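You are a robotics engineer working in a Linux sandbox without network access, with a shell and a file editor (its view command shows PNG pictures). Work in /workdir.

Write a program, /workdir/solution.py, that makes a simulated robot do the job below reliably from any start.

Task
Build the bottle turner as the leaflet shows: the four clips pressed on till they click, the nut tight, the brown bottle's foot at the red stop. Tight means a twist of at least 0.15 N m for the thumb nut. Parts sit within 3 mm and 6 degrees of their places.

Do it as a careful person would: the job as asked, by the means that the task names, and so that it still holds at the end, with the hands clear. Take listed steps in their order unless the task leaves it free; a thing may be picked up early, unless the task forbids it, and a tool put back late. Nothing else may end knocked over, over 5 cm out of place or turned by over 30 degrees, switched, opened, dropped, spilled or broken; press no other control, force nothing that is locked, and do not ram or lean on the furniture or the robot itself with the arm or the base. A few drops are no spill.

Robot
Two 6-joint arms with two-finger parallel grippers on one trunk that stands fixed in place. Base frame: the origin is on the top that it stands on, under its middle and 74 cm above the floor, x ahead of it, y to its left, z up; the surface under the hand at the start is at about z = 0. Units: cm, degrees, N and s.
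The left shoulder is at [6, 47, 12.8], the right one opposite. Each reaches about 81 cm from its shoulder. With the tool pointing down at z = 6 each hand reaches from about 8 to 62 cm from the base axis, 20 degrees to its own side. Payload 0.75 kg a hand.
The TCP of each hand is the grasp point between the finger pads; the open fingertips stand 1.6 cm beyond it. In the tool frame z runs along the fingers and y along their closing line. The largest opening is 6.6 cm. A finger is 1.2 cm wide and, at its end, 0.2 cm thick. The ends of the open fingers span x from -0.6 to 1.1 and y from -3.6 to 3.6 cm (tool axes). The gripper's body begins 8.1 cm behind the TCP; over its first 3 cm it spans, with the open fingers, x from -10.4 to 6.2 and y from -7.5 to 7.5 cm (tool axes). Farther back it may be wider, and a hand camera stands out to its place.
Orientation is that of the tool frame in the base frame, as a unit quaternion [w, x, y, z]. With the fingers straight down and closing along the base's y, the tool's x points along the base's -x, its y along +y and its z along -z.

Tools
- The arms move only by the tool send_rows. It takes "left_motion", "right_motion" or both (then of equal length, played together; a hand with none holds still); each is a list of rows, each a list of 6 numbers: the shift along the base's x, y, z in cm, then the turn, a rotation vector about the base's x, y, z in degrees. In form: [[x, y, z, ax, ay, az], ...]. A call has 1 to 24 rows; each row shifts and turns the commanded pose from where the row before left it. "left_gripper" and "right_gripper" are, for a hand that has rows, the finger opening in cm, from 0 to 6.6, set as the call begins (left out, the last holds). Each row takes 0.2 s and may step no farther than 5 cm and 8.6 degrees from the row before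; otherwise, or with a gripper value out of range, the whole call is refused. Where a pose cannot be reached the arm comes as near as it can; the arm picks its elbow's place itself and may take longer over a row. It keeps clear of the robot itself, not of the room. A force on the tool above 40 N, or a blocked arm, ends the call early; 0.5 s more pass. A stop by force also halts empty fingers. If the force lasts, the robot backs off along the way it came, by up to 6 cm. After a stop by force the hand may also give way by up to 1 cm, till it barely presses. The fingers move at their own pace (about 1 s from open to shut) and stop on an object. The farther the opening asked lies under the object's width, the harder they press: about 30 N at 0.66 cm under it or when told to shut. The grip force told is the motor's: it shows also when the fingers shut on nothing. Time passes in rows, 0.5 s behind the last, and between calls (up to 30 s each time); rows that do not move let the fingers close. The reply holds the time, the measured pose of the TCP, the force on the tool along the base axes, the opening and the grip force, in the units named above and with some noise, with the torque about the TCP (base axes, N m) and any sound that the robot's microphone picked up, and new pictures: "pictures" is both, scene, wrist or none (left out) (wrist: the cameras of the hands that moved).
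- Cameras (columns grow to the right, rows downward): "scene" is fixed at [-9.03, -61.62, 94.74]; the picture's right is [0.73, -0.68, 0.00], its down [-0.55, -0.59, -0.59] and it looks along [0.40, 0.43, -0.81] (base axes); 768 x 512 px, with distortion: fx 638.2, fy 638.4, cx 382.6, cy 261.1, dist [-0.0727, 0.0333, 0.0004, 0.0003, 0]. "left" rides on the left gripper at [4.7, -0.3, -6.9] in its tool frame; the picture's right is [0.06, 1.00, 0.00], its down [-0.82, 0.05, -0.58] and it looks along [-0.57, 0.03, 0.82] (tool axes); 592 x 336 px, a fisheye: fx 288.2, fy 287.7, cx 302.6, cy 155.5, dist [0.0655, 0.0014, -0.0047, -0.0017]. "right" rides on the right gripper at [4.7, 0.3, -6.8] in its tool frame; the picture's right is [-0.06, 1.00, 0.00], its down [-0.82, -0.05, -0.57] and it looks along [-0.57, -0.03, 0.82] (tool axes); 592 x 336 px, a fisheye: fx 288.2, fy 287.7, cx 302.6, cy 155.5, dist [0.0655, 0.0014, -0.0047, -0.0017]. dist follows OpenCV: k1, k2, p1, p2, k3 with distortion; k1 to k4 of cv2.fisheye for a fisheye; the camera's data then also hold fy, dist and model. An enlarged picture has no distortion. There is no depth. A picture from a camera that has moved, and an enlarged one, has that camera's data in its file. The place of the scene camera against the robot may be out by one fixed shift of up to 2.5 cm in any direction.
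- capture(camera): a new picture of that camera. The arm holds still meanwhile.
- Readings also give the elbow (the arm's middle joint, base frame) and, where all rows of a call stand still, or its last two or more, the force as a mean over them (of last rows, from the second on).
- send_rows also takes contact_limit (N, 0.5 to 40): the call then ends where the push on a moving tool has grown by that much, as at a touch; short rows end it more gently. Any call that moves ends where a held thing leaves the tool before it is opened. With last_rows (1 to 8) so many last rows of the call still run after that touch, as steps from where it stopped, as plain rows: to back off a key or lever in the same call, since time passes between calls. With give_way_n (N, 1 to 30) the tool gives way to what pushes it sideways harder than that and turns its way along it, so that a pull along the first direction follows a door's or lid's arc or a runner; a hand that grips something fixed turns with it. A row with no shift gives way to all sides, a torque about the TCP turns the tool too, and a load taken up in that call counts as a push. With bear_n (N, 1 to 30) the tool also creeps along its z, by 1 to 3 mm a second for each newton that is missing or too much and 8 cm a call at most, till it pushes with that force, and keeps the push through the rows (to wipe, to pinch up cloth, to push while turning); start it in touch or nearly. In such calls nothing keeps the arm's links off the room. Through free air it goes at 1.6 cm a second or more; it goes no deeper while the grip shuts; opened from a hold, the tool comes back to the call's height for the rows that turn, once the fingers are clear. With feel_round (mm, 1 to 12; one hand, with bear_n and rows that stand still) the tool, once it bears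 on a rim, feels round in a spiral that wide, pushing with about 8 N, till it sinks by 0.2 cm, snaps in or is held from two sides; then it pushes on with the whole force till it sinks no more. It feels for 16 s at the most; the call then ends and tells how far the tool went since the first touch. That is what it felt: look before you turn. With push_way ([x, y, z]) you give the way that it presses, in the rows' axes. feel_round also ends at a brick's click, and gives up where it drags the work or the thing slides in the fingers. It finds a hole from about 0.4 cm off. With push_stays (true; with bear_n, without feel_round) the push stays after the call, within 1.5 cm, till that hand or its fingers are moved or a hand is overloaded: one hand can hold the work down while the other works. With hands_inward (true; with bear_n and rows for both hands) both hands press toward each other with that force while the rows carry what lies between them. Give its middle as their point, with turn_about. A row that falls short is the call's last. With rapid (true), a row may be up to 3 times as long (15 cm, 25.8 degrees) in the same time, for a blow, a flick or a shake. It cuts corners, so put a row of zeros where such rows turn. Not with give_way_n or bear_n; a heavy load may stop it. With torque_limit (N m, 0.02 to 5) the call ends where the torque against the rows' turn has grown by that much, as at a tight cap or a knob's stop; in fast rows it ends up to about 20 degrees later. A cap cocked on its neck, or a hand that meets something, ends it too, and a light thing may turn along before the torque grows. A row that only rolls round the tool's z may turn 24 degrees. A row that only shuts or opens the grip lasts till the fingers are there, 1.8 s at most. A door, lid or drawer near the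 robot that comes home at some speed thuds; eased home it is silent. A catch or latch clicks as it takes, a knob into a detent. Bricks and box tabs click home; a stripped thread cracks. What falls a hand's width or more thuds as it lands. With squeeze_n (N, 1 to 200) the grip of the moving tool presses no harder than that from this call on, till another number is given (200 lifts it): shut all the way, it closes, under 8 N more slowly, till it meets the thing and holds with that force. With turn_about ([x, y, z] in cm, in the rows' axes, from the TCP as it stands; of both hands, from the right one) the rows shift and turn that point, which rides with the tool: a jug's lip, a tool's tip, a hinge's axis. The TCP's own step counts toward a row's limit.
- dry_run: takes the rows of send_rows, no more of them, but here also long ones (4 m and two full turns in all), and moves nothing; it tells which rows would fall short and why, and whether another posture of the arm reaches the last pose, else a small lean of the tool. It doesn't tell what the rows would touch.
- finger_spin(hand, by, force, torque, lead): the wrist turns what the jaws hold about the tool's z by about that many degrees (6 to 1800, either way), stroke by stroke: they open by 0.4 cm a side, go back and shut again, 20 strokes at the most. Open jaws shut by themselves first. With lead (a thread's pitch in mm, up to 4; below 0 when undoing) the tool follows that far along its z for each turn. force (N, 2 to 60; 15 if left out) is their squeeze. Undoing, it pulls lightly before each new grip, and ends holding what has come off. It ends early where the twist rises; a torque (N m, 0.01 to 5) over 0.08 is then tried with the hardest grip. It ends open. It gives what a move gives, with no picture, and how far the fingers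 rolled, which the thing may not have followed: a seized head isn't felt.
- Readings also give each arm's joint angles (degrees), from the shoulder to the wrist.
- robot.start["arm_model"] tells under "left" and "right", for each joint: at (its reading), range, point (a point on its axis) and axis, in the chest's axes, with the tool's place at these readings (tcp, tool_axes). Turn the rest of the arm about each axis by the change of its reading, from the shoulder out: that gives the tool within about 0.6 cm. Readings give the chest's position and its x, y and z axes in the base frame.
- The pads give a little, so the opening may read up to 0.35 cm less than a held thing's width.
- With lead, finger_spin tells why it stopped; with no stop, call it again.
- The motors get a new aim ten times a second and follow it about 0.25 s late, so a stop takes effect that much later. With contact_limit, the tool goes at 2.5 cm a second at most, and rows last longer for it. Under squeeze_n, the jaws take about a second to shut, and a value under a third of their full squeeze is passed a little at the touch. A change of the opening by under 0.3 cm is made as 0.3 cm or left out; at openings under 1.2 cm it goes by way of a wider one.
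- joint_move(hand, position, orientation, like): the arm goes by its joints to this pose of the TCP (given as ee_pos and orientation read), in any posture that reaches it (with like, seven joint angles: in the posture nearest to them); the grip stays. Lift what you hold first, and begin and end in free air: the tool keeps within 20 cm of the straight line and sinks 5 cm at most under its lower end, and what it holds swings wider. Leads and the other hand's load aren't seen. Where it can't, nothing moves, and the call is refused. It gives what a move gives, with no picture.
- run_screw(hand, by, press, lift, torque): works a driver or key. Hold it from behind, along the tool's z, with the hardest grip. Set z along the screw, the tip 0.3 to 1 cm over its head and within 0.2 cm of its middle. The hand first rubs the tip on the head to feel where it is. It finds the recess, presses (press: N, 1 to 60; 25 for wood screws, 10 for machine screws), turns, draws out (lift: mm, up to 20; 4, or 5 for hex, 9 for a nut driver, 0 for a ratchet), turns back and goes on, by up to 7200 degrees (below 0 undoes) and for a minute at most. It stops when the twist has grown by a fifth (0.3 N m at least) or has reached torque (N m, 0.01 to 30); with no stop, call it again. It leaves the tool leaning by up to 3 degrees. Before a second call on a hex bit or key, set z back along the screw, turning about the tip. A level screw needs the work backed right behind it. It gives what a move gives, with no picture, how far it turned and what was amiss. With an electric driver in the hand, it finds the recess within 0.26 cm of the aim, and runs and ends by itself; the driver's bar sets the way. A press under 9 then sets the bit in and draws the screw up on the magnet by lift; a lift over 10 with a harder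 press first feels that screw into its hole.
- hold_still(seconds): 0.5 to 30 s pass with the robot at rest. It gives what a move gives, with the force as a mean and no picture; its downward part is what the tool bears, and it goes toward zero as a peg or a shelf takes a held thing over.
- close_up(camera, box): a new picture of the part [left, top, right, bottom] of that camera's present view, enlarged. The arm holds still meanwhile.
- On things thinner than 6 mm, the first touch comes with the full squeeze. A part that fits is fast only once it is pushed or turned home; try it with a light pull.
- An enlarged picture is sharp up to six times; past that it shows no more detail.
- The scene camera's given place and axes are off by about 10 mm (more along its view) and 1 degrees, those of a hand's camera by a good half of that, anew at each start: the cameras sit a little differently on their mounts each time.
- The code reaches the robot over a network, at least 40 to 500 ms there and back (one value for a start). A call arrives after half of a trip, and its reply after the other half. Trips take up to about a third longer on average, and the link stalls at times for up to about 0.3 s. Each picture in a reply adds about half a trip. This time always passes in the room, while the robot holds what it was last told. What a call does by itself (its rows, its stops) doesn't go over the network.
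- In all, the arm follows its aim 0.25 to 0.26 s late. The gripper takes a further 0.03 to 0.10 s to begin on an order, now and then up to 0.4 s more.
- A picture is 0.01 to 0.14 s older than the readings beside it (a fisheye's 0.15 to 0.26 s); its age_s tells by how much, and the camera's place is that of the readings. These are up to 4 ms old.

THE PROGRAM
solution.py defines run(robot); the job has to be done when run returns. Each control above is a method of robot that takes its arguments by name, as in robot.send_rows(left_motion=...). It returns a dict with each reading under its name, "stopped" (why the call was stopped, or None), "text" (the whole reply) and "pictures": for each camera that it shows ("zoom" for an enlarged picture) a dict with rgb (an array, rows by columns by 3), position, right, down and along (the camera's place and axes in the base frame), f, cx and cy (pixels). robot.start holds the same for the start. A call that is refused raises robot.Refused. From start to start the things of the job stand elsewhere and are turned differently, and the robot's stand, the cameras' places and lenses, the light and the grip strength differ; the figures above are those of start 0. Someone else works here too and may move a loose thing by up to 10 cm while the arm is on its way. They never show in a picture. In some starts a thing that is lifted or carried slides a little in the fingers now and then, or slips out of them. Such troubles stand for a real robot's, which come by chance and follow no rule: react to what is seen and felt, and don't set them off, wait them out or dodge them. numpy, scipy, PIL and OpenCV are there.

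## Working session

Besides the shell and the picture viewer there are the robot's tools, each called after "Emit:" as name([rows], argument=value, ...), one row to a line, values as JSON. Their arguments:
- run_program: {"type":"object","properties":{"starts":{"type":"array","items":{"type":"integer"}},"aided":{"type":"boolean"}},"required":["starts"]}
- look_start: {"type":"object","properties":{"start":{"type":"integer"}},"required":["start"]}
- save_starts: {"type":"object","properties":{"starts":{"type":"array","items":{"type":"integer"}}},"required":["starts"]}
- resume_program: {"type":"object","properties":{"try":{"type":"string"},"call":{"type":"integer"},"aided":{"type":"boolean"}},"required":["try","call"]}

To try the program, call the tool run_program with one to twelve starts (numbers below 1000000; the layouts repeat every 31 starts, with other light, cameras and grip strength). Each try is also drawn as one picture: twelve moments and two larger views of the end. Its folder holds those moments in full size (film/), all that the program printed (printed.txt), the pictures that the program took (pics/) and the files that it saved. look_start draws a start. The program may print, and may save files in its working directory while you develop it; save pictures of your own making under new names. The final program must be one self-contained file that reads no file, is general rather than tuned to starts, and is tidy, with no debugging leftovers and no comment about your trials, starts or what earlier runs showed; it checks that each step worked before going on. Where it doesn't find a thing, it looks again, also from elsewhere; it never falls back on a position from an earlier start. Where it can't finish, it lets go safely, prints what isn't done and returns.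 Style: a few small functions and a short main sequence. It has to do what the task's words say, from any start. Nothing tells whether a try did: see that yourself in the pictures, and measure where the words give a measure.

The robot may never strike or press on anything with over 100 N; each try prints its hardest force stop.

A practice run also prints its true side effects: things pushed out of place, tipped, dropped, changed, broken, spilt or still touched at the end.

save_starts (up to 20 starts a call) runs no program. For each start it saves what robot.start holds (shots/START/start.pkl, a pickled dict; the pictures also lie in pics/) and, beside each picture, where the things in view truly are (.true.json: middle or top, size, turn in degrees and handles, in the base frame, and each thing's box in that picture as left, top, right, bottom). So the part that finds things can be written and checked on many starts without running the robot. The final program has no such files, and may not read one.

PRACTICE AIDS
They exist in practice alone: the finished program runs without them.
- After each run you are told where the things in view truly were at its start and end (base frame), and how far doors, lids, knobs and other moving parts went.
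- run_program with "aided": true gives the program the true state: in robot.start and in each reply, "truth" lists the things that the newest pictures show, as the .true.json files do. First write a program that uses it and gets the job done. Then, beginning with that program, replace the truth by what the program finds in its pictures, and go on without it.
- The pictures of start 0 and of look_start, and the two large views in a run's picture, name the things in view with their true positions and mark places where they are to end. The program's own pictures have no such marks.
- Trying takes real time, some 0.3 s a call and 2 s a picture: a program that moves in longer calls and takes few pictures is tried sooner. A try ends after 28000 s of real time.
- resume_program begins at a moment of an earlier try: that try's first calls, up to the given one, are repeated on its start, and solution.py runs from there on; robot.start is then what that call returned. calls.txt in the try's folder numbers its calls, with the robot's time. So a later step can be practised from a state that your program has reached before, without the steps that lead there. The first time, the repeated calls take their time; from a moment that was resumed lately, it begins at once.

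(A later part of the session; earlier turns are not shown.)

```bash
cd /workdir && sed -n 150,175p src/b_*.py; cat src/e_*.py src/f_*.py src/g_*.py
```

```text
            for scale in np.maximum(reach * np.array([0.7, 0.35, 0.2, 0.1]), 0.6):
                pull = outline.slope.T * weight / (1 + ((offset - outline.slope @ step) / scale) ** 2)
                self.cov = np.linalg.inv(prior + pull @ outline.slope)
                step = self.cov @ (pull @ offset - prior @ drift)
            self.pose = self.pose @ frame(step[:3], step[3:])
        miss = abs(offset - outline.slope @ step)
        self.seen, self.whole = outline.length @ outline.border, outline.whole
        self.share = (ramp(clear, 0.5, 1) * (miss < 1.5)) @ outline.length / self.seen
        edges = (np.sqrt(clear) / (1 + miss ** 2)) @ outline.length / outline.length.sum()
        self.score = 0.35 * self.share + 0.65 * edges - 0.0015 * drift @ prior @ drift

    def doubt(self, place):
        """How uncertain this place on the shape is left, sideways."""
        sideways = carry(place, np.eye(4))[:2]
        return np.sqrt(np.linalg.eigvalsh(sideways @ self.cov @ sideways.T)[-1])


def fit(picture, shape, guess, cov, covers=()):
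    """The best fit of the shape near the guessed pose."""
    outline = Outline(picture, shape, guess, covers)
    starts = [(np.zeros(6), (3, 3, 2))]
    if outline.border.sum() >= 8:
        starts += zip(likely_steps(picture, outline, cov), [(4, 3, 3, 2), (8, 5, 3, 2), (6, 4, 3, 2)])
    return max((Fit(picture, shape, guess, cov, covers, *start) for start in starts), key=lambda found: found.score)




# ---------------------------------------------------------------- finding things


def colour_cast(data):
    """The camera's tint on the grey table: the commonest tint that is near grey."""
    red, green, blue = cv2.split(np.log(cv2.GaussianBlur(np.asarray(data["rgb"], np.float32), (0, 0), 2) + 6))
    tints = np.dstack([red - green, blue - green])[:len(green) // 2][green[:len(green) // 2] > 4.3]
    cast = np.median(tints[tints[:, 0] - tints[:, 1] < np.percentile(tints[:, 0] - tints[:, 1], 60)], 0)
    for _ in range(3):
        cast = np.median(tints[np.linalg.norm(tints - cast, axis=1) < 0.08], 0)
    return cast


def candidates(picture, kind, covers, blur, count, riders=()):
    """Fits of the kind at the likely places of a picture; blur is the doubt in the camera's pose, riders sit on the thing."""
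    for rest in kind.rests:
        points = apply(rest, kind.shape.points[np.isin(kind.shape.colour, [kind.colour, "lit " + kind.colour])])
        low, high = np.percentile(points, [1, 99], axis=0)
        size, middle = high - low, (high + low) / 2
        heights = middle[2] + (np.linspace(-0.25, 0.4, 4) * size[2] if size[2] > 2 * max(size[:2]) else np.zeros(1))
        for x, y, heading in places(picture, kind.colour, size[:2], heights, covers, count):
            step, doubt = (180, 4) if max(size[:2]) > 4 else (45, 14)
            guesses = [frame((x, y, 0)) @ about_z(heading + turn) @ frame(-middle * [1, 1, 0]) @ rest
                       for turn in range(0, kind.symmetry, step)]
            fits = []
            for guess in guesses:
                cov = spread(guess, frame(guess[:3, 3]), (0.5, 0.5, 0.1), (0.1, 0.1, doubt))
                own = [(kind.support.shape, guess)] if kind.support and rest is kind.rests[0] else []
                own += [(rider.kind.shape, guess @ rider.seat) for rider in riders]
                fits.append(fit(picture, kind.shape, guess, cov + spread(guess, picture.pose, 0.2 * blur, blur), covers + own))
            yield max(fits, key=lambda found: found.score)


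# ---------------------------------------------------------------- the hands and their cameras


WIDE, NEAR = [60, 0, 540, 336], [110, 0, 490, 336]  # parts of a hand camera's view
OPEN = 6.6
BODY = np.concatenate([np.stack(np.meshgrid(*(np.linspace(a, b, int((b - a) / 2.2) + 2) for a, b in spans)), -1).reshape(-1, 3)
                       for spans in [((-3.2, 3.2), (-8, 8), (-11.5, -7.6)), ((2.5, 6.7), (-1.7, 1.7), (-10.5, -7.4)),
                                     ((-13.5, -4), (-3.1, 3.1), (-15, -7.6)), ((-4.5, 4.5), (-3.5, 3.5), (-22, -13))]])
ELBOW = circle(14, 0)[::4]


@lru_cache(None)
def finger_shape(width, step=0.1):
    return Shape(step, *fingers(width))


def camera_pose(data):
    return from_axes([data["right"], data["down"], data["along"]], data["position"])


class Hand(Arm):
    """An arm with its gripper and camera; its poses are corrected by the joints' offsets."""

    def __init__(self, robot, side):
        super().__init__(robot, side)
        self.sign = 1 if side == "left" else -1
        self.offsets = np.zeros(6)
        self.told_mount = self.mount = inv(self.reading) @ camera_pose(robot.start["pictures"][side])
        self.cast = self.load = self.hold = self.held_width = None

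    @property
    def pose(self):
        return self.forward(self.joints + self.offsets)[2]

    def solve(self, pose):
        return self.inverse(pose) - self.offsets

    def send(self, rows, **options):
        super().send(rows, **options)
        if self.load and self.width < self.held_width - 1:
            thing, self.load = self.load, None
            print("LOST", thing.kind.name, (self.pose @ self.hold)[:3, 3], self.reply["stopped"], self.heard)
            thing.pose = self.pose @ self.hold
            thing.lose()
            raise Setback(f"the {thing.kind.name} slipped out of the fingers")

    def strain(self, joints):
        """A cost that grows near the joints' limits and the arm's singular postures."""
        low, high = np.maximum(self.limits[0], [-175, -175, 14, -175, 8, -175]), self.limits[1]
        room = np.minimum(joints - low, high - joints)
        return np.inf if room.min() < 2 else np.sum(np.clip(1 - room / [25, 15, 30, 25, 25, 25], 0, 1) ** 2) + (joints[5] / 400) ** 2

    def points(self, joints, width):
        """Points on the hand, under the forearm and round the elbow."""
        elbow, wrist, tool = self.forward(joints + self.offsets)
        forearm = np.linspace(elbow[:3, 3], wrist[:3, 3], 12) - [0, 0, 4]
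        return np.r_[apply(tool, np.r_[finger_shape(round(width, 1), 0.7).points, BODY]), forearm, elbow[:3, 3] + ELBOW]

    def look(self, pose=None):
        """A wide picture, or a narrower one if this pose lies well within it and no big load fills it."""
        near = (pose is not None and unit((inv(self.pose @ self.mount) @ pose)[:3, 3])[2] > 0.88
                and not (self.load and self.width > 4))
        reply = self.robot.close_up(camera=self.side, box=NEAR if near else WIDE)
        self.listen(reply)
        data = reply["pictures"]["zoom"]
        self.joints = self.inverse(camera_pose(data) @ inv(self.told_mount))
        if self.cast is None:
            self.cast = colour_cast(data)
            self.find_mount(Picture(data, self.mount, self.cast))
        picture = Picture(data, self.pose @ self.mount, self.cast)
        picture.fingers = [(finger_shape(round(self.width, 1)), self.pose)]
        if self.load:
            picture.fingers.append((self.load.kind.shape, self.sight_load(picture)))
        return picture

    def find_mount(self, picture):
        """Measure where the camera sits against the open fingers."""
        cov = spread(np.eye(4), self.mount, (0.35, 0.35, 0.5), 0.6)
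        found = max((fit(picture, finger_shape(OPEN), frame(self.mount[:3, 2] * depth), cov)
                     for depth in (-1.8, -0.9, 0, 0.9, 1.8)), key=lambda each: each.score)
        found = fit(picture, finger_shape(OPEN), found.pose, cov)
        if found.share > 0.7:
            self.mount = inv(found.pose) @ self.mount

    def sight_load(self, picture):
        """Measure how the load sits in the fingers; it may have slid down or turned."""
        def attempt(drop, shift, turn):
            guess = moved(self.pose @ self.hold, (0, 0, -drop))
            cov = spread(guess, self.pose @ frame(PAD), (shift, 0.08, shift), (1, turn, 1.5))
            return fit(picture, self.load.kind.shape, guess, cov, picture.fingers)

        found = attempt(0, 0.15, 2)
        drops = (0.3, 1.1, 1.9, 2.7) if self.load.kind.shape.high[2] > 4 else (0.3,)
        slid = max((attempt(drop, 0.4, 8) for drop in drops), key=lambda each: each.score)
        print("held %.2f %.2f %d" % (found.score, slid.score, found.seen), gap(self.hold, inv(self.pose) @ found.pose), gap(found.pose, slid.pose) if slid.score > found.score + 0.03 else "")
        self.load.pose = (slid if slid.score > found.score + 0.07 else found).pose
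        self.hold = inv(self.pose) @ self.load.pose
        return self.load.pose

    def grip(self, width):
        self.send(np.zeros((2, 6)), squeeze_n=200, width=width)

    def glide(self, pose, step=1.0, **options):
        """Go to a pose in a straight line."""
        start, way = self.pose, gap(self.pose, pose)
        count = int(max(np.linalg.norm(way[:3]) / step, np.linalg.norm(way[3:]) / 4)) + 1
        parts = np.minimum(np.arange(1, count + 2) / count, 1)
        self.follow([self.solve(moved(start, part * way[:3], part * way[3:])) for part in parts], **options)

    def settle(self, pose, within, point=PAD, upright=0.6):
        """Go to a pose, and correct it till this point of the tool stands at its place; upright weighs the height."""
        for k in range(4):
            miss = apply(pose, point) - apply(self.pose, point)
            if np.linalg.norm(miss * [1, 1, upright]) < within and abs(gap(self.pose, pose)[3:]).max() < 1:
                break
            self.glide(pose)
            if self.reply["stopped"] or k > 0 and np.linalg.norm(gap(self.pose, pose)[:3]) > 0.8:
                raise Setback("the hand was held up on its way")
        print("  settle", k, apply(pose, point) - apply(self.pose, point))


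# ---------------------------------------------------------------- the bench: what is where, and ways round it


BACK_WALL = 68
BACK = 6  # how far behind a grip the hand pauses to look
LEANS = range(-54, 61, 6)
STROKE = 60  # the hand turns the nut from this many degrees before its goal to as many after it
DETOURS = [np.array([0, -rise, rise * pull, 0, 0, 0]) for rise in (0, 5, 10, 16, 24, 34) for pull in (0, 0.8)[:1 + (rise > 0)]]
STOCK = {BOTTLE: 1, HOPPER: 1, PEG: 1, POST: 1, ARM: 1, NUT: 1, PAN: 1, ROLLER: 2, BLOCK: 4, CLIP: 4}


class Thing:
    """pose is None while it isn't found; home is where its support stands; seat is its place on the base, once fitted."""

    def __init__(self, kind, pose=None):
        self.kind, self.pose, self.home, self.seat, self.score = kind, pose, None, None, 0
        self.last_place, self.failed_grasps, self.snapped = None, [], False

    def lose(self):
        self.last_place, self.pose, self.seat, self.score = self.pose[:3, 3], None, None, 0
        self.failed_grasps = []


# One way to take a thing: the hand, how the thing is turned for it, the tool's pose on the thing so turned,
# and the width between the fingers once they grip and before.
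Plan = namedtuple("Plan", "cost hand thing turn grasp width opening", defaults=[None] * 6)


def opening(width, play):
    return min(width + play, OPEN)


class Bench:
    def __init__(self, robot):
        self.hands = [Hand(robot, side) for side in ("left", "right")]
        self.things = [Thing(PEDESTAL, frame(hand.shoulder * [1, 1, 0])) for hand in self.hands] + [Thing(POLE, frame())]
        self.base, self.easel = Thing(BASE), Thing(EASEL)
        self.left_wall = self.hands[0].shoulder[1] + 9  # taken to be close by till the table is seen to go farther
        self.things += [self.base, self.easel] + [Thing(kind) for kind in STOCK for _ in range(STOCK[kind])]

    def loose(self, *kinds):
        return [thing for thing in self.things if thing.kind in kinds and thing.seat is None]

    def fitted(self):
        return [thing for thing in self.things if thing.seat is not None]

    def shapes(self, *skip):
        return ([(thing.kind.shape, thing.pose) for thing in self.things if thing.pose is not None and thing not in skip]
                + [(thing.kind.support.shape, thing.home) for thing in self.things if thing.home is not None])

    def shift_base(self, pose):
        self.base.pose = pose
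        for thing in self.fitted():
            thing.pose = pose @ thing.seat

    def covers(self, picture, *skip):
        return picture.fingers + self.shapes(*skip)

    def clearances(self, points, skip):
        """How near the points come to the table, the walls and each thing."""
        gaps = [points[:, 2].min(), BACK_WALL - points[:, 0].max(), self.left_wall - points[:, 1].max()]
        for shape, pose in self.shapes(skip):
            local = apply(inv(pose), points)
            near = local[((local > shape.low - 4) & (local < shape.high + 4)).all(1)]
            if len(near):
                gaps.append(shape.distance(near).min())
        return np.array(gaps)

    def effort(self, hand, pose, width, rise, skip):
        """The cost of working at a tool pose: the arm's strain and the hand's nearness to things."""
        postures = [hand.solve(each) for each in (pose, pose @ at(-BACK), moved(pose, (0, 0, rise)))]
        cost = sum(hand.strain(joints) for joints in postures)
        for joints in postures:
            if cost < np.inf:
                gaps = self.clearances(hand.points(joints, width), skip)
                cost += np.sum(np.clip(1 - gaps / 1.2, 0, 1) ** 2) if gaps.min() > 0.05 else np.inf
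        return cost

    def put_efforts(self, hand, thing, goal, grasp, width):
        """The effort at the goal for each turn that leaves the thing as it is; the nut's is that of a whole stroke."""
        kind = thing.kind
        efforts = [self.effort(hand, goal @ turn @ grasp, opening(width, 0.8), kind.depth + 2, thing) for turn in kind.turns]
        steps = STROKE // kind.symmetry if kind is NUT else 0
        return np.mean([np.roll(efforts, step) for step in range(-steps, steps + 1)], 0)

    def plan(self, thing, start, goal, grips):
        """The easiest way to take the thing from the start to the goal; the pads square up a thing that they meet askew."""
        kind, best = thing.kind, Plan(np.inf)
        for lean, hand, (point, heading, width) in product(sorted(LEANS, key=abs), self.hands, grips):
            skew = (heading + 45) % 90 - 45
            grasp, wide = pointing(point, heading - skew, lean) @ frame(-PAD), opening(width, 1.6 + abs(skew) / 20)
            cost = ((lean - 3) / 30) ** 2 + (skew / 30) ** 2
            cost += sum(np.exp(-20 * abs(grasp - failed)[:3, :3].max() ** 2) for failed in thing.failed_grasps)
            if cost >= best.cost:
                continue
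            turns = [turn @ frame(point) @ about_z(skew) @ inv(frame(point)) for turn in kind.turns]
            takes = [self.effort(hand, start @ turn @ grasp, wide, 1, thing) for turn in turns]
            cost += 0.7 * min(takes)
            if cost < best.cost:
                cost += min(self.put_efforts(hand, thing, goal, grasp, width))
            if cost < best.cost:
                best = Plan(cost, hand, thing, turns[np.argmin(takes)], grasp, width, wide)
        return best

    def free_spots(self, thing):
        """Resting poses on the table with room round them."""
        points = thing.kind.shape.points[::9]
        for x, y, heading in product((16, 24, 32, 40), range(-36, 37, 9), range(0, 360, 90)):
            pose = frame((x, y, 0), (0, 0, heading)) @ thing.kind.rests[0]
            if heading < thing.kind.symmetry and self.clearances(apply(pose, points), thing)[1:].min() > 3.9:
                yield pose

    def risk(self, hand, joints):
        """A cost that is over 20 where the hand or its load would hit something, or the arm can't go."""
        points = hand.points(joints, hand.width)
        if hand.load:
            points = np.r_[points, apply(hand.forward(joints + hand.offsets)[2] @ hand.hold, hand.load.kind.shape.points[::9])]
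        gaps = self.clearances(points, hand.load)
        return np.sum(np.clip(1 - gaps / 4, 0, 2) ** 2 + 20 * (gaps < 0.3)) + min(hand.strain(joints) / 4, 20)

    def swing(self, hand, pose, **options):
        """Go to a pose by the joints, in an arch that clears what is known."""
        hand.pin_command()
        start, end = hand.joints, hand.solve(pose)

        def path(detour, count):
            phase = np.linspace(0, np.pi, count + 1)[1:, None]
            return start + (1 - np.cos(phase)) / 2 * (end - start) + np.sin(phase) * detour

        detour = min(DETOURS, key=lambda each: 0.01 * abs(each).sum() + sum(self.risk(hand, joints) for joints in path(each, 16)[:-1]))
        count = int(np.max((abs(end - start) / 2 + abs(detour)) * np.pi / [4, 4, 5, 7, 7, 7])) + 3
        hand.follow([*path(detour, count), end], **options)
        if hand.reply["stopped"]:
            raise Setback("the hand was held up on its way")
```

```bash
cd /workdir && cat src/h_*.py
```

```text
# ---------------------------------------------------------------- the survey


FAINT, CLEAR = 0.42, 0.58  # scores of a fit that may be, and of one that surely is, the thing looked for
# x, y, z, heading and lean of the left hand where it looks for things; the right hand's are their mirror image
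OUTLOOKS = [(24, 28, 28, -20, -20), (37, 33, 26, 0, 15), (28, 22, 26, 25, -15), (30, 44, 26, -50, -10), (24, 10, 26, -30, -15),
            (40, 20, 24, 10, 10), (38, 50, 24, 0, 10)]
BASE_OUTLOOKS = [(26, 8, 26, -10, 5), (22, 2, 22, 20, 20), (33, 14, 22, -65, 15), (24, 0, 30, 0, 0), (28, -8, 28, -20, 15),
                 (26, 18, 30, -40, 0)]


def levelled(pose, kind):
    """The pose that a thing of this kind has when it rests there."""
    def upright(rest):
        link = pose @ inv(rest)
        return frame((*link[:2, 3], 0), (0, 0, heading_of(link))) @ rest
    return min(map(upright, kind.rests), key=lambda each: np.linalg.norm(gap(each, pose) * [1, 1, 1, 0.05, 0.05, 0.05]))


def sight(picture, thing, covers, shift, turn, blur=0.4):
    """Fit a thing near where it is thought to be; blur is the doubt in the camera's pose."""
    cov = (spread(thing.pose, frame(thing.pose[:3, 3]), (shift, shift, 0.05), (0.2, 0.2, turn))
           + spread(thing.pose, picture.pose, 0.4 * blur, blur))
    return fit(picture, thing.kind.shape, thing.pose, cov, covers)


def outlook(hand, x, y, z, heading, lean):
    return pointing((x, hand.sign * y, z), hand.sign * heading, lean)


def calibrate(bench, views):
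    """Fit the offsets of all joints, and the base's place, to views of the base."""
    def misses(x):
        base, found = frame((x[0], x[1], 0), (0, 0, x[2])), [x[3:] / np.tile([1, 0.6, 0.5, 2.5, 1, 1.7], 2)]
        for hand, joints, tool in views:
            offsets = x[3:9] if hand.sign > 0 else x[9:]
            found.append(gap(hand.forward(joints + offsets)[2], base @ tool) / np.repeat([0.12, 0.25], 3))
        return np.concatenate(found)

    start = np.r_[gap(np.eye(4), bench.base.pose)[[0, 1, 5]], np.zeros(12)]
    result = least_squares(misses, start, loss="soft_l1", f_scale=2)
    x = result.x
    print("calib", x.round(2), np.abs(result.fun[12:]).reshape(-1, 6).max(1).round(1))
    bench.base.pose = frame((x[0], x[1], 0), (0, 0, x[2]))
    bench.hands[0].offsets, bench.hands[1].offsets = x[3:9], x[9:]


def park(bench, hand):
    bench.swing(hand, outlook(hand, 32, 39, 25, -15, 0))


def make_way(bench, hand):
    """Park the other hand, unless it already stands high on its own side."""
    for other in bench.hands:
        if other is not hand and (other.sign * other.pose[1, 3] < 27 or other.pose[2, 3] < 22):
            park(bench, other)


def base_sightings(bench, hand, blur):
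    """Look for the base from one outlook after another; gives each picture that shows it, and its pose there."""
    for view in BASE_OUTLOOKS:
        shift = (0, 0, 0) if bench.base.pose is None else bench.base.pose[:3, 3] - [33, 0, 0]
        bench.swing(hand, moved(outlook(hand, *view), shift))
        picture = hand.look()
        found = max(candidates(picture, BASE, picture.fingers, blur, 3, bench.fitted()),
                    key=lambda each: each.share * (each.seen > 300), default=None)
        print("base?", hand.side, found and (round(found.share, 2), round(found.seen), gap(np.eye(4), found.pose)))
        if found and found.share > 0.7 and found.seen > 300:
            yield picture, found.pose


def survey_base(bench):
    """Find the base and the leaflet behind it, and calibrate both arms on the base."""
    views, leaflets = [], []
    for hand in bench.hands:
        bench.swing(hand, outlook(hand, *OUTLOOKS[0]))
    for hand in bench.hands:
        hand.look()
        for picture, base in islice(base_sightings(bench, hand, 2.5), 3):
            views.append((hand, hand.joints, inv(base) @ hand.pose))
            guess = frame((51.5, base[1, 3], 0))
            leaflet = fit(picture, LEAFLET.shape, guess, spread(guess, guess, (2.5, 4, 0.5), (1, 2, 5)), picture.fingers)
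            leaflets.append((leaflet.score * leaflet.whole, inv(base) @ leaflet.pose))
            if bench.base.pose is None:
                bench.base.pose, bench.easel.pose = levelled(base, BASE), guess
        park(bench, hand)
    if len({view[0] for view in views}) < 2:
        raise Setback("the base isn't found")
    calibrate(bench, views)
    bench.easel.pose = levelled(bench.base.pose @ max(leaflets, key=lambda each: each[0])[1], EASEL)
    print("leaflet", [round(each[0], 2) for each in leaflets], gap(np.eye(4), bench.easel.pose))


def scan(bench, picture, kind):
    """Enter the loose things of this kind that the picture shows."""
    things = bench.loose(kind)
    covers = picture.fingers + [each for each in bench.shapes(*things) if not kind.support or each[0] is not kind.support.shape]
    for found in candidates(picture, kind, covers, 0.5, len(things) + 2):
        score, points = found.score * min(1, 0.35 + found.whole), apply(found.pose, kind.shape.points[::7])
        twins = [thing for thing in things if thing.pose is not None and kind.shape.distance(apply(inv(thing.pose), points)).min() < 0]
        thing = min(twins or things, key=lambda each: each.score)
        if score > max(thing.score, FAINT):
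            thing.pose, thing.score = levelled(found.pose, kind), score
            thing.home = thing.pose if kind.support else None


def table_edge(picture, start):
    """How far to the left of this y the picture shows the grey table top, and so no wall."""
    for y in np.arange(start, 80, 0.5):
        line = np.linspace([20, y, 0], [60, y, 0], 40)
        line = line[picture.shows(line, picture.fingers)]
        if len(line) < 6 or np.median(sample(picture.likeness("grey"), picture.project(line))) < 0.5:
            return y
    return 80


def overlook(hand, point, distance):
    """A tool pose from which the hand's camera sees the table round this point."""
    heading = np.degrees(np.arctan2(*(point - hand.shoulder)[1::-1]))
    poses = {lean: pointing((*point[:2], 0), heading, lean) @ at(-distance) for lean in range(-20, 61, 10)}
    return poses[min(poses, key=lambda lean: hand.strain(hand.solve(poses[lean])) + ((lean + 10) / 40) ** 2)]


def search(bench, kinds):
    """Look where lost things last were, then from one outlook after another, till all are clearly seen."""
    views = []
    for thing in bench.loose(*kinds):
        if thing.pose is None and thing.last_place is not None:
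            hand = min(bench.hands, key=lambda each: np.linalg.norm(each.shoulder - thing.last_place))
            views += [(hand, overlook(hand, thing.last_place, distance)) for distance in (20, 28)]
    views += [(hand, outlook(hand, *view)) for view in OUTLOOKS for hand in bench.hands]
    for k, (hand, pose) in enumerate(views):
        if bench.risk(hand, hand.solve(pose)) >= 20:
            continue
        make_way(bench, hand)
        bench.swing(hand, pose, width=OPEN)
        picture = hand.look()
        bench.left_wall = max(bench.left_wall, table_edge(picture, bench.left_wall - 2) - 1.5)
        for kind in kinds:
            if any(thing.score < 0.75 for thing in bench.loose(kind)):
                scan(bench, picture, kind)
        print("scan", k, hand.side, bench.left_wall, [round(thing.score * 100) for thing in bench.loose(*kinds)])
        if all(thing.score > CLEAR for thing in bench.loose(*kinds)):
            return


def find_base(bench):
    """Look for the base anew, with a hand that is free, and note if it has moved."""
    hand = min(bench.hands, key=lambda each: 100 * bool(each.load) + abs(each.pose[1, 3]))
    make_way(bench, hand)
    for _, base in islice(base_sightings(bench, hand, 0.5), 1):
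        if np.linalg.norm(gap(bench.base.pose, base) * [1, 1, 0, 0, 0, 0.25]) > 0.6:
            bench.shift_base(levelled(base, BASE))
    park(bench, hand)
```

```bash
cd /workdir && cat src/i_*.py src/j_*.py
```

```text
# ---------------------------------------------------------------- taking a part


def take(bench, plan):
    """Look at the thing from nearer and nearer, grip it and lift it."""
    hand, thing, grasp = plan.hand, plan.thing, plan.turn @ plan.grasp
    print("== take", thing.kind.name, hand.side, "cost %.1f lean %d" % (plan.cost, np.degrees(np.arcsin(-plan.grasp[2, 0]))), plan.width, plan.opening, thing.pose[:3, 3], hand.reply.get("clock"), hand.robot.n)
    thing.failed_grasps.append(plan.grasp)
    make_way(bench, hand)
    bench.swing(hand, thing.pose @ grasp @ at(-BACK), width=plan.opening)
    for backs, doubt in (((2.8,), 0.35), ((1.2, 0), 0.12)):
        picture = hand.look(thing.pose)
        found = sight(picture, thing, bench.covers(picture, thing), doubt, 15 * doubt)
        print("see %.2f %.2f %d" % (found.share, found.score, found.seen), gap(thing.pose, found.pose))
        if found.score < FAINT:
            thing.lose()
            raise Setback(f"the {thing.kind.name} isn't where it was")
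        thing.pose = found.pose
        for back in backs:
            hand.settle(thing.pose @ grasp @ at(-back), 0.25 if back else 0.12)
    hold = inv(hand.pose) @ thing.pose @ plan.turn
    hand.grip(0)
    print("grip", hand.width, gap(inv(plan.grasp), hold))
    if abs(hand.width + 0.1 - plan.width) > 0.35:
        hand.grip(plan.opening)
        raise Setback(f"the fingers missed the {thing.kind.name}")
    hand.load, hand.hold, hand.held_width = thing, hold, hand.width
    thing.failed_grasps.pop()
    hand.glide(moved(hand.pose, (0, 0, 4)))


def let_go(hand):
    """Take the load off the arm, open the fingers a little and draw them back."""
    hand.load = None
    hand.follow([hand.joints] * 3, free=False, width=opening(hand.held_width + 0.1, 0.8))
    hand.glide(hand.pose @ at(-BACK), free=False)


def turned_goal(bench, hand, goal):
    """The goal, turned as suits the way the load is held, and the effort there."""
    efforts = bench.put_efforts(hand, hand.load, goal, inv(hand.hold), hand.held_width)
    return goal @ hand.load.kind.turns[np.argmin(efforts)], min(efforts)


def set_down(bench, hand, spot):
    """Put the load down on the table."""
    thing, goal = hand.load, turned_goal(bench, hand, spot)[0]
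    print("== set down", thing.kind.name, goal[:3, 3])
    bench.swing(hand, moved(goal, (0, 0, 4)) @ inv(hand.hold))
    hand.look(goal)
    hand.settle(moved(goal, (0, 0, 0.8)) @ inv(hand.hold), 0.3)
    sink(hand, goal, 4)
    let_go(hand)
    thing.pose, thing.failed_grasps = goal, []


def put_aside(bench, hand):
    """Put the load back on its support, or on a free spot of the table."""
    spots = bench.free_spots(hand.load) if hand.load.home is None else [hand.load.home]
    set_down(bench, hand, min(spots, key=lambda spot: turned_goal(bench, hand, spot)[1]))


def restage(bench, things, goal):
    """Move one of the things to a spot on the table from where it can be taken to the goal."""
    options = []
    for thing in things:
        kind, spots = thing.kind, list(bench.free_spots(thing))
        for spot in sorted(spots, key=lambda each: np.linalg.norm(each[:3, 3] - (thing.pose + goal)[:3, 3] / 2))[:8]:
            first = bench.plan(thing, thing.pose, spot, kind.grips + kind.spare_grips)
            options.append((first.cost + bench.plan(thing, spot, goal, kind.grips).cost, first, spot))
    return min(options, key=lambda option: option[0], default=(np.inf, None, None))


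def fetch(bench, kind, goal):
    """Take up a loose thing of this kind in a grip that suits the goal; gives the hand."""
    for _ in range(3):
        if any(thing.pose is None for thing in bench.loose(kind)):
            search(bench, [kind])
        things = [thing for thing in bench.loose(kind) if thing.pose is not None]
        things = [thing for thing in things if thing.score > CLEAR] or things
        plan = min((bench.plan(thing, thing.pose, goal, kind.grips) for thing in things), key=lambda each: each.cost, default=Plan(np.inf))
        cost, first, spot = restage(bench, things, goal) if plan.cost > 3.5 and not kind.support else (np.inf, None, None)
        if plan.cost == cost == np.inf:
            for thing in things:
                thing.lose()
            break
        if plan.cost < cost + 1:
            take(bench, plan)
            return plan.hand
        take(bench, first)
        set_down(bench, first.hand, spot)
    raise Setback(f"no {kind.name} is found within reach")


# ---------------------------------------------------------------- fitting a part


# Shifts ahead, to the left and up, as the hand faces: to look past its load, and to try again for a hole.
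LOOKOUTS = [(0, 0, 0), (0, 4.5, 0), (0, -4.5, 0), (-9, 6, 2), (-9, -6, 2), (-16, 12, 2), (-16, -12, 2), (5, 9, 4), (5, -9, 4)]
ASIDES = 0.12 * np.array([(0, 0, 0), (0, 0, 0), (1, 0, 0), (-1, 0, 0), (0, 1, 0), (0, -1, 0), (2, 0, 0), (-2, 0, 0)])

def over(goal, kind, up):
    return goal @ frame((kind.slant * max(up, 0), 0, up))


def height(hand, goal):
    """How far the load is above its goal."""
    return (hand.pose @ hand.hold)[2, 3] - goal[2, 3]


def beside(pose, tool, shift):
    return moved(pose, apply(about_z(heading_of(tool @ about_y(180))), shift))


def sink(hand, goal, force):
    """Lower the load to the goal in small steps; where it is held up, bear on it with at most that force."""
    kind, push = hand.load.kind, 0
    while push <= force and height(hand, goal) > (-0.5 if force else 0.15):
        before = height(hand, goal)
        up = before - (0.7 if 1 < before < kind.depth - 0.6 else 0.35)
        hand.follow([hand.solve(over(goal, kind, up if force else max(up, 0)) @ inv(hand.hold))], free=False, push=push)
        print("  sink", push, gap(np.eye(4), inv(goal) @ hand.pose @ hand.hold), hand.reply[hand.side + "_ft_force"], hand.reply["stopped"] or "", hand.heard)
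        push = 0 if height(hand, goal) < before - 0.15 else push + 4


def locate(bench, hand, host, seat, otherwise=None, picture=None):
    """Look where a seat on its host appears; gives otherwise if too much is hidden to tell."""
    picture = picture or hand.look(host.pose @ seat)
    base = found = sight(picture, bench.base, bench.covers(picture, bench.base, hand.load), 0.3, 1.5)
    print("base %.2f %.2f %.2f %.2f" % (found.share, found.score, found.whole, found.doubt(inv(bench.base.pose) @ host.pose @ seat)), gap(bench.base.pose, found.pose))
    if base.whole > 0.06 and base.score < CLEAR:
        hand.glide(moved(hand.pose, (0, 0, 5)), free=False)
        find_base(bench)
        raise Setback("the base isn't where it was")
    place = base.pose
    if base.doubt(np.eye(4)) < 0.2:
        bench.shift_base(levelled(base.pose, BASE))
    if host is not bench.base:
        guess = base.pose @ host.seat
        link = carry(guess, base.pose)
        found = fit(picture, host.kind.shape, guess, link @ base.cov @ link.T + spread(guess, guess, *host.kind.play),
                    bench.covers(picture, host, hand.load))
        print("host %.2f %.2f %d %.2f" % (found.share, found.score, found.seen, found.doubt(seat)), gap(np.eye(4), inv(guess) @ found.pose))
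        anchor = inv(base.pose) @ found.pose @ at(host.kind.anchor)
        place = base.pose @ frame(anchor[:3, 3], (0, 0, heading_of(anchor))) @ at(-host.kind.anchor)
    return place @ seat if found.doubt(seat) < 0.12 and found.score > FAINT else otherwise


def approach(bench, hand, host, seat):
    """Bring the load over its seat, and give the seat's pose; if the load hides it from everywhere, the other hand looks."""
    kind = hand.load.kind
    for shift in LOOKOUTS:
        pose = over(host.pose @ seat, kind, kind.depth + 4) @ inv(hand.hold)
        pose = beside(pose, pose, shift)
        if bench.risk(hand, hand.solve(pose)) < 20 and (hand.solve(pose)[2] > 33 or not any(shift)):
            bench.swing(hand, pose)
            goal = locate(bench, hand, host, seat)
            if goal is not None:
                break
    else:
        find_base(bench)
        goal = host.pose @ seat
    if any(shift):
        bench.swing(hand, over(goal, kind, kind.depth + 3) @ inv(hand.hold))
    return goal


def seated(kind, miss, tilt=5):
    """Whether a thing that is off its seat by this pose sits well."""
    miss = gap(np.eye(4), miss)
    return abs(miss[:2]).max() < 0.3 and -0.6 < miss[2] < 0.3 and np.linalg.norm(miss[3:5 if kind.symmetry < 90 else 6]) < tilt


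def insert(bench, hand, host, seat):
    """Bring the load down into its seat by eye; where it meets the rim, lift it and try a little to one side."""
    kind = hand.load.kind
    goal, effort = turned_goal(bench, hand, host.pose @ seat)
    print("== insert", kind.name, "effort %.1f" % effort, hand.robot.n)
    if effort == np.inf:
        put_aside(bench, hand)
        raise Setback(f"the {kind.name} needs another grip")
    seat = inv(host.pose) @ goal @ about_z(STROKE * (kind is NUT))
    goal = approach(bench, hand, host, seat)
    for aside in ASIDES:
        for up in (1.9, 1.1, 0.45):
            if up < 1.9:
                goal = locate(bench, hand, host, seat, goal)
            hover = over(beside(goal, hand.pose, aside), kind, kind.depth + up) @ inv(hand.hold)
            hand.glide(hover)
            print("  hover", gap(np.eye(4), inv(goal) @ hand.pose @ hand.hold))
        hand.settle(hover, 0.13, hand.hold[:3, 3], 0.3)
        sink(hand, beside(goal, hand.pose, aside), min(kind.push, 8))
        if 0.2 < height(hand, goal) < kind.depth - 0.4:
            sink(hand, goal, kind.push)
        goal = locate(bench, hand, host, seat, goal)
        print("in", gap(np.eye(4), inv(goal) @ hand.load.pose))
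        if seated(kind, inv(goal) @ hand.load.pose) or "snap" in hand.heard or kind is NUT:
            return goal
        hand.glide(moved(hand.pose, (0, 0, kind.depth + 2.8 - height(hand, goal))), free=False)
    put_aside(bench, hand)
    raise Setback(f"the {kind.name} didn't go in")


def inspect(bench, hand, thing, host, seat):
    """Check by eye, from two places if need be, that the thing sits in its seat; if not, it counts as loose again."""
    for again in (False, True):
        if again:
            bench.swing(hand, overlook(hand, thing.pose[:3, 3], thing.pose[2, 3] + thing.kind.shape.high[2] + 8))
        picture = hand.look(thing.pose)
        goal = locate(bench, hand, host, seat, host.pose @ seat, picture)
        found = fit(picture, thing.kind.shape, goal, spread(goal, goal, (0.2, 0.15, 0.2), (4, 1, 2)), bench.covers(picture, thing))
        print("final %.2f %.2f %d" % (found.share, found.score, found.seen), gap(np.eye(4), inv(goal) @ found.pose))
        if found.score > FAINT and seated(thing.kind, inv(goal) @ found.pose, 9):
            return
    thing.lose()
    if found.score > FAINT:
        thing.pose = found.pose
    raise Setback(f"the {thing.kind.name} didn't stay in its place")


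def mount(bench, kind, host, seat, fasten=None):
    """Fit a thing of this kind into the seat on its host."""
    hand = next((hand for hand in bench.hands if hand.load), None) or fetch(bench, kind, host.pose @ seat)
    thing, hand.heard = hand.load, ""
    goal = insert(bench, hand, host, seat)
    if fasten:
        fasten(hand, goal)
    thing.seat = inv(bench.base.pose) @ host.pose @ seat
    thing.pose = bench.base.pose @ thing.seat
    let_go(hand)
    thing.snapped = "snap" in hand.heard
    inspect(bench, hand, thing, host, seat)
    return thing


def bear_down(hand):
    """Press straight down, harder and harder, till something snaps."""
    start = aim = hand.pose
    for force in (6, 14, 22, 28, 34, 40):
        hand.follow([hand.solve(aim)] * 2, free=False, push=force)
        drift = apply(hand.pose, PAD) - apply(start, PAD)
        print("  press", force, drift, gap(start, hand.pose)[3:], hand.reply[hand.side + "_ft_force"], hand.reply["stopped"] or "", hand.heard)
        if "snap" in hand.heard or hand.reply["stopped"] or np.linalg.norm(drift) > 0.6:
            break
        aim = moved(aim, -drift * [0.6, 0.6, 0])
    hand.follow([hand.solve(start)] * 2, free=False)


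def press(bench, clip, block):
    """Set the fingertips on the clip and press it till it snaps."""
    if clip.snapped:
        return
    plan = bench.plan(clip, clip.pose, clip.pose, [((0, 0, 1.9), 0, 1.2)])
    hand, grasp, seat = plan.hand, plan.turn @ plan.grasp, inv(block.seat) @ clip.seat
    tip = np.array([0.28 - 0.5 * np.sign(round(grasp[2, 0], 3)), 0, 1.55])
    grasp = moved(grasp, [0, 0, 1.4] - apply(grasp, tip))
    print("== press", hand.side, "cost %.1f lean %d" % (plan.cost, np.degrees(np.arcsin(-plan.grasp[2, 0]))), hand.robot.n)
    make_way(bench, hand)
    bench.swing(hand, clip.pose @ at(4) @ grasp, width=2.8)
    goal = locate(bench, hand, block, seat, clip.pose)
    hand.glide(goal @ at(2) @ grasp, width=1.6)
    goal = locate(bench, hand, block, seat, goal)
    for up in (1, 0.4):
        hand.glide(goal @ at(up) @ grasp)
    hand.heard = ""
    hand.glide(goal @ at(-0.1) @ grasp, free=False)
    print("  touch", gap(np.eye(4), inv(goal) @ hand.pose @ inv(grasp)))
    bear_down(hand)
    hand.glide(moved(hand.pose, (0, 0, 5)), free=False)
    clip.snapped = "snap" in hand.heard
    if not clip.snapped:
        raise Setback("a clip didn't click")


def stroke(hand, axis, hold, end, **options):
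    """Turn the hand about the z of this frame till what it holds has that heading."""
    start = heading_of(inv(axis) @ hand.pose @ hold)
    headings = np.r_[np.linspace(start, end, int(abs(end - start) / 7.5) + 2)[1:], end]
    hand.follow([hand.solve(axis @ about_z(heading) @ inv(hold)) for heading in headings], free=False, **options)
    twist = np.dot(hand.reply[hand.side + "_moment"], hand.pose[:3, 2])
    turned_by = start - heading_of(inv(axis) @ hand.pose @ hold)
    print("  stroke", gap(np.eye(4), inv(axis) @ hand.pose @ hold), "%.2f" % twist, hand.width, (hand.reply["stopped"] or "")[:70], hand.heard)
    return turned_by


def engage(hand, goal):
    """Give the nut its first turn, pressing lightly."""
    stroke(hand, goal @ at(-0.3, (0, 0, -STROKE)), hand.hold, -STROKE, torque_limit=0.22)


def tighten(bench, nut, arm):
    """Turn the nut stroke by stroke till the twist stops the hand twice running."""
    plan = bench.plan(nut, nut.pose, nut.pose, NUT.grips)
    hand, hold = plan.hand, inv(plan.grasp)
    seat = NUT.turns[np.argmin(bench.put_efforts(hand, nut, nut.pose, plan.grasp, plan.width))]
    print("== tighten cost %.1f lean %d" % (plan.cost, np.degrees(np.arcsin(-plan.grasp[2, 0]))), hand.robot.n)
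    bench.swing(hand, nut.pose @ seat @ about_z(STROKE) @ plan.grasp @ at(-3), width=3.6)
    stopped = False
    for _ in range(40):
        stud = locate(bench, hand, arm, np.eye(4), arm.pose)
        axis = stud @ about_z(-heading_of(inv(bench.base.pose) @ stud)) @ at(nut.seat[2, 3] - arm.seat[2, 3]) @ seat
        hand.settle(axis @ about_z(STROKE) @ plan.grasp, 0.12)
        hand.grip(0)
        turned_by = stroke(hand, axis, hold, -STROKE, torque_limit=0.22)
        tight, stopped = stopped and turned_by < 20, "torque" in (hand.reply["stopped"] or "")
        nut.seat[2, 3] = max(nut.seat[2, 3] - turned_by / 3600, arm.seat[2, 3] + 0.6)
        hand.grip(3.6)
        if stopped:
            hand.pin_command()
        if tight and stopped:
            return hand.glide(hand.pose @ at(-BACK), free=False)
        stroke(hand, axis @ at(0.7), hold, STROKE)
    raise Setback("the thumb nut doesn't get tight")


# ---------------------------------------------------------------- the job


class GiveUp(Exception):
    """A step failed time after time."""


def persist(bench, step, *arguments):
    """Do a step; after a setback lift the hands clear and try again."""
    for attempt in range(8):
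        try:
            for hand in bench.hands:
                if attempt and hand.pose[2, 3] < 20:
                    hand.glide(moved(hand.pose, (0, 0, 5)), free=False)
            return step(bench, *arguments)
        except Setback as setback:
            print(f"Setback: {setback}.")
            reason = str(setback)
    raise GiveUp(reason)


def build(bench):
    base = bench.base
    blocks = [persist(bench, mount, BLOCK, base, frame((x, y, 1.2))) for x, y in BLOCK_HOLES]
    persist(bench, mount, PEG, base, frame((-11, -2, 1.2)))
    for y in (0.6, -4.6):
        persist(bench, mount, ROLLER, base, frame((-5, y, 5.4)))
    for block in reversed(blocks):
        clip = persist(bench, mount, CLIP, block, at(4.2))
        persist(bench, press, clip, block)
    persist(bench, mount, PAN, base, frame((10, -2, 1.2)))
    post = persist(bench, mount, POST, base, frame((7.8, 5.5, 1.2)))
    persist(bench, mount, BOTTLE, base, frame((-0.1, -2, 8.8)))
    arm = persist(bench, mount, ARM, post, at(12.2))
    nut = persist(bench, mount, NUT, arm, at(1.15), engage)
    persist(bench, tighten, nut, arm)
    persist(bench, mount, HOPPER, arm, frame((0, -7.5, -2)))


def withdraw(bench):
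    """Put down what is held, and park both hands."""
    for hand in bench.hands:
        try:
            if hand.load:
                put_aside(bench, hand)
            park(bench, hand)
        except Setback as setback:
            print(f"While withdrawing, {setback}.")


def run(robot):
    bench = Bench(robot)
    try:
        persist(bench, survey_base)
        persist(bench, search, list(STOCK))
        build(bench)
    except GiveUp as reason:
        print(f"Not done: {reason}. Still to fit:", ", ".join(thing.kind.name for thing in bench.loose(*STOCK)))
    withdraw(bench)
```

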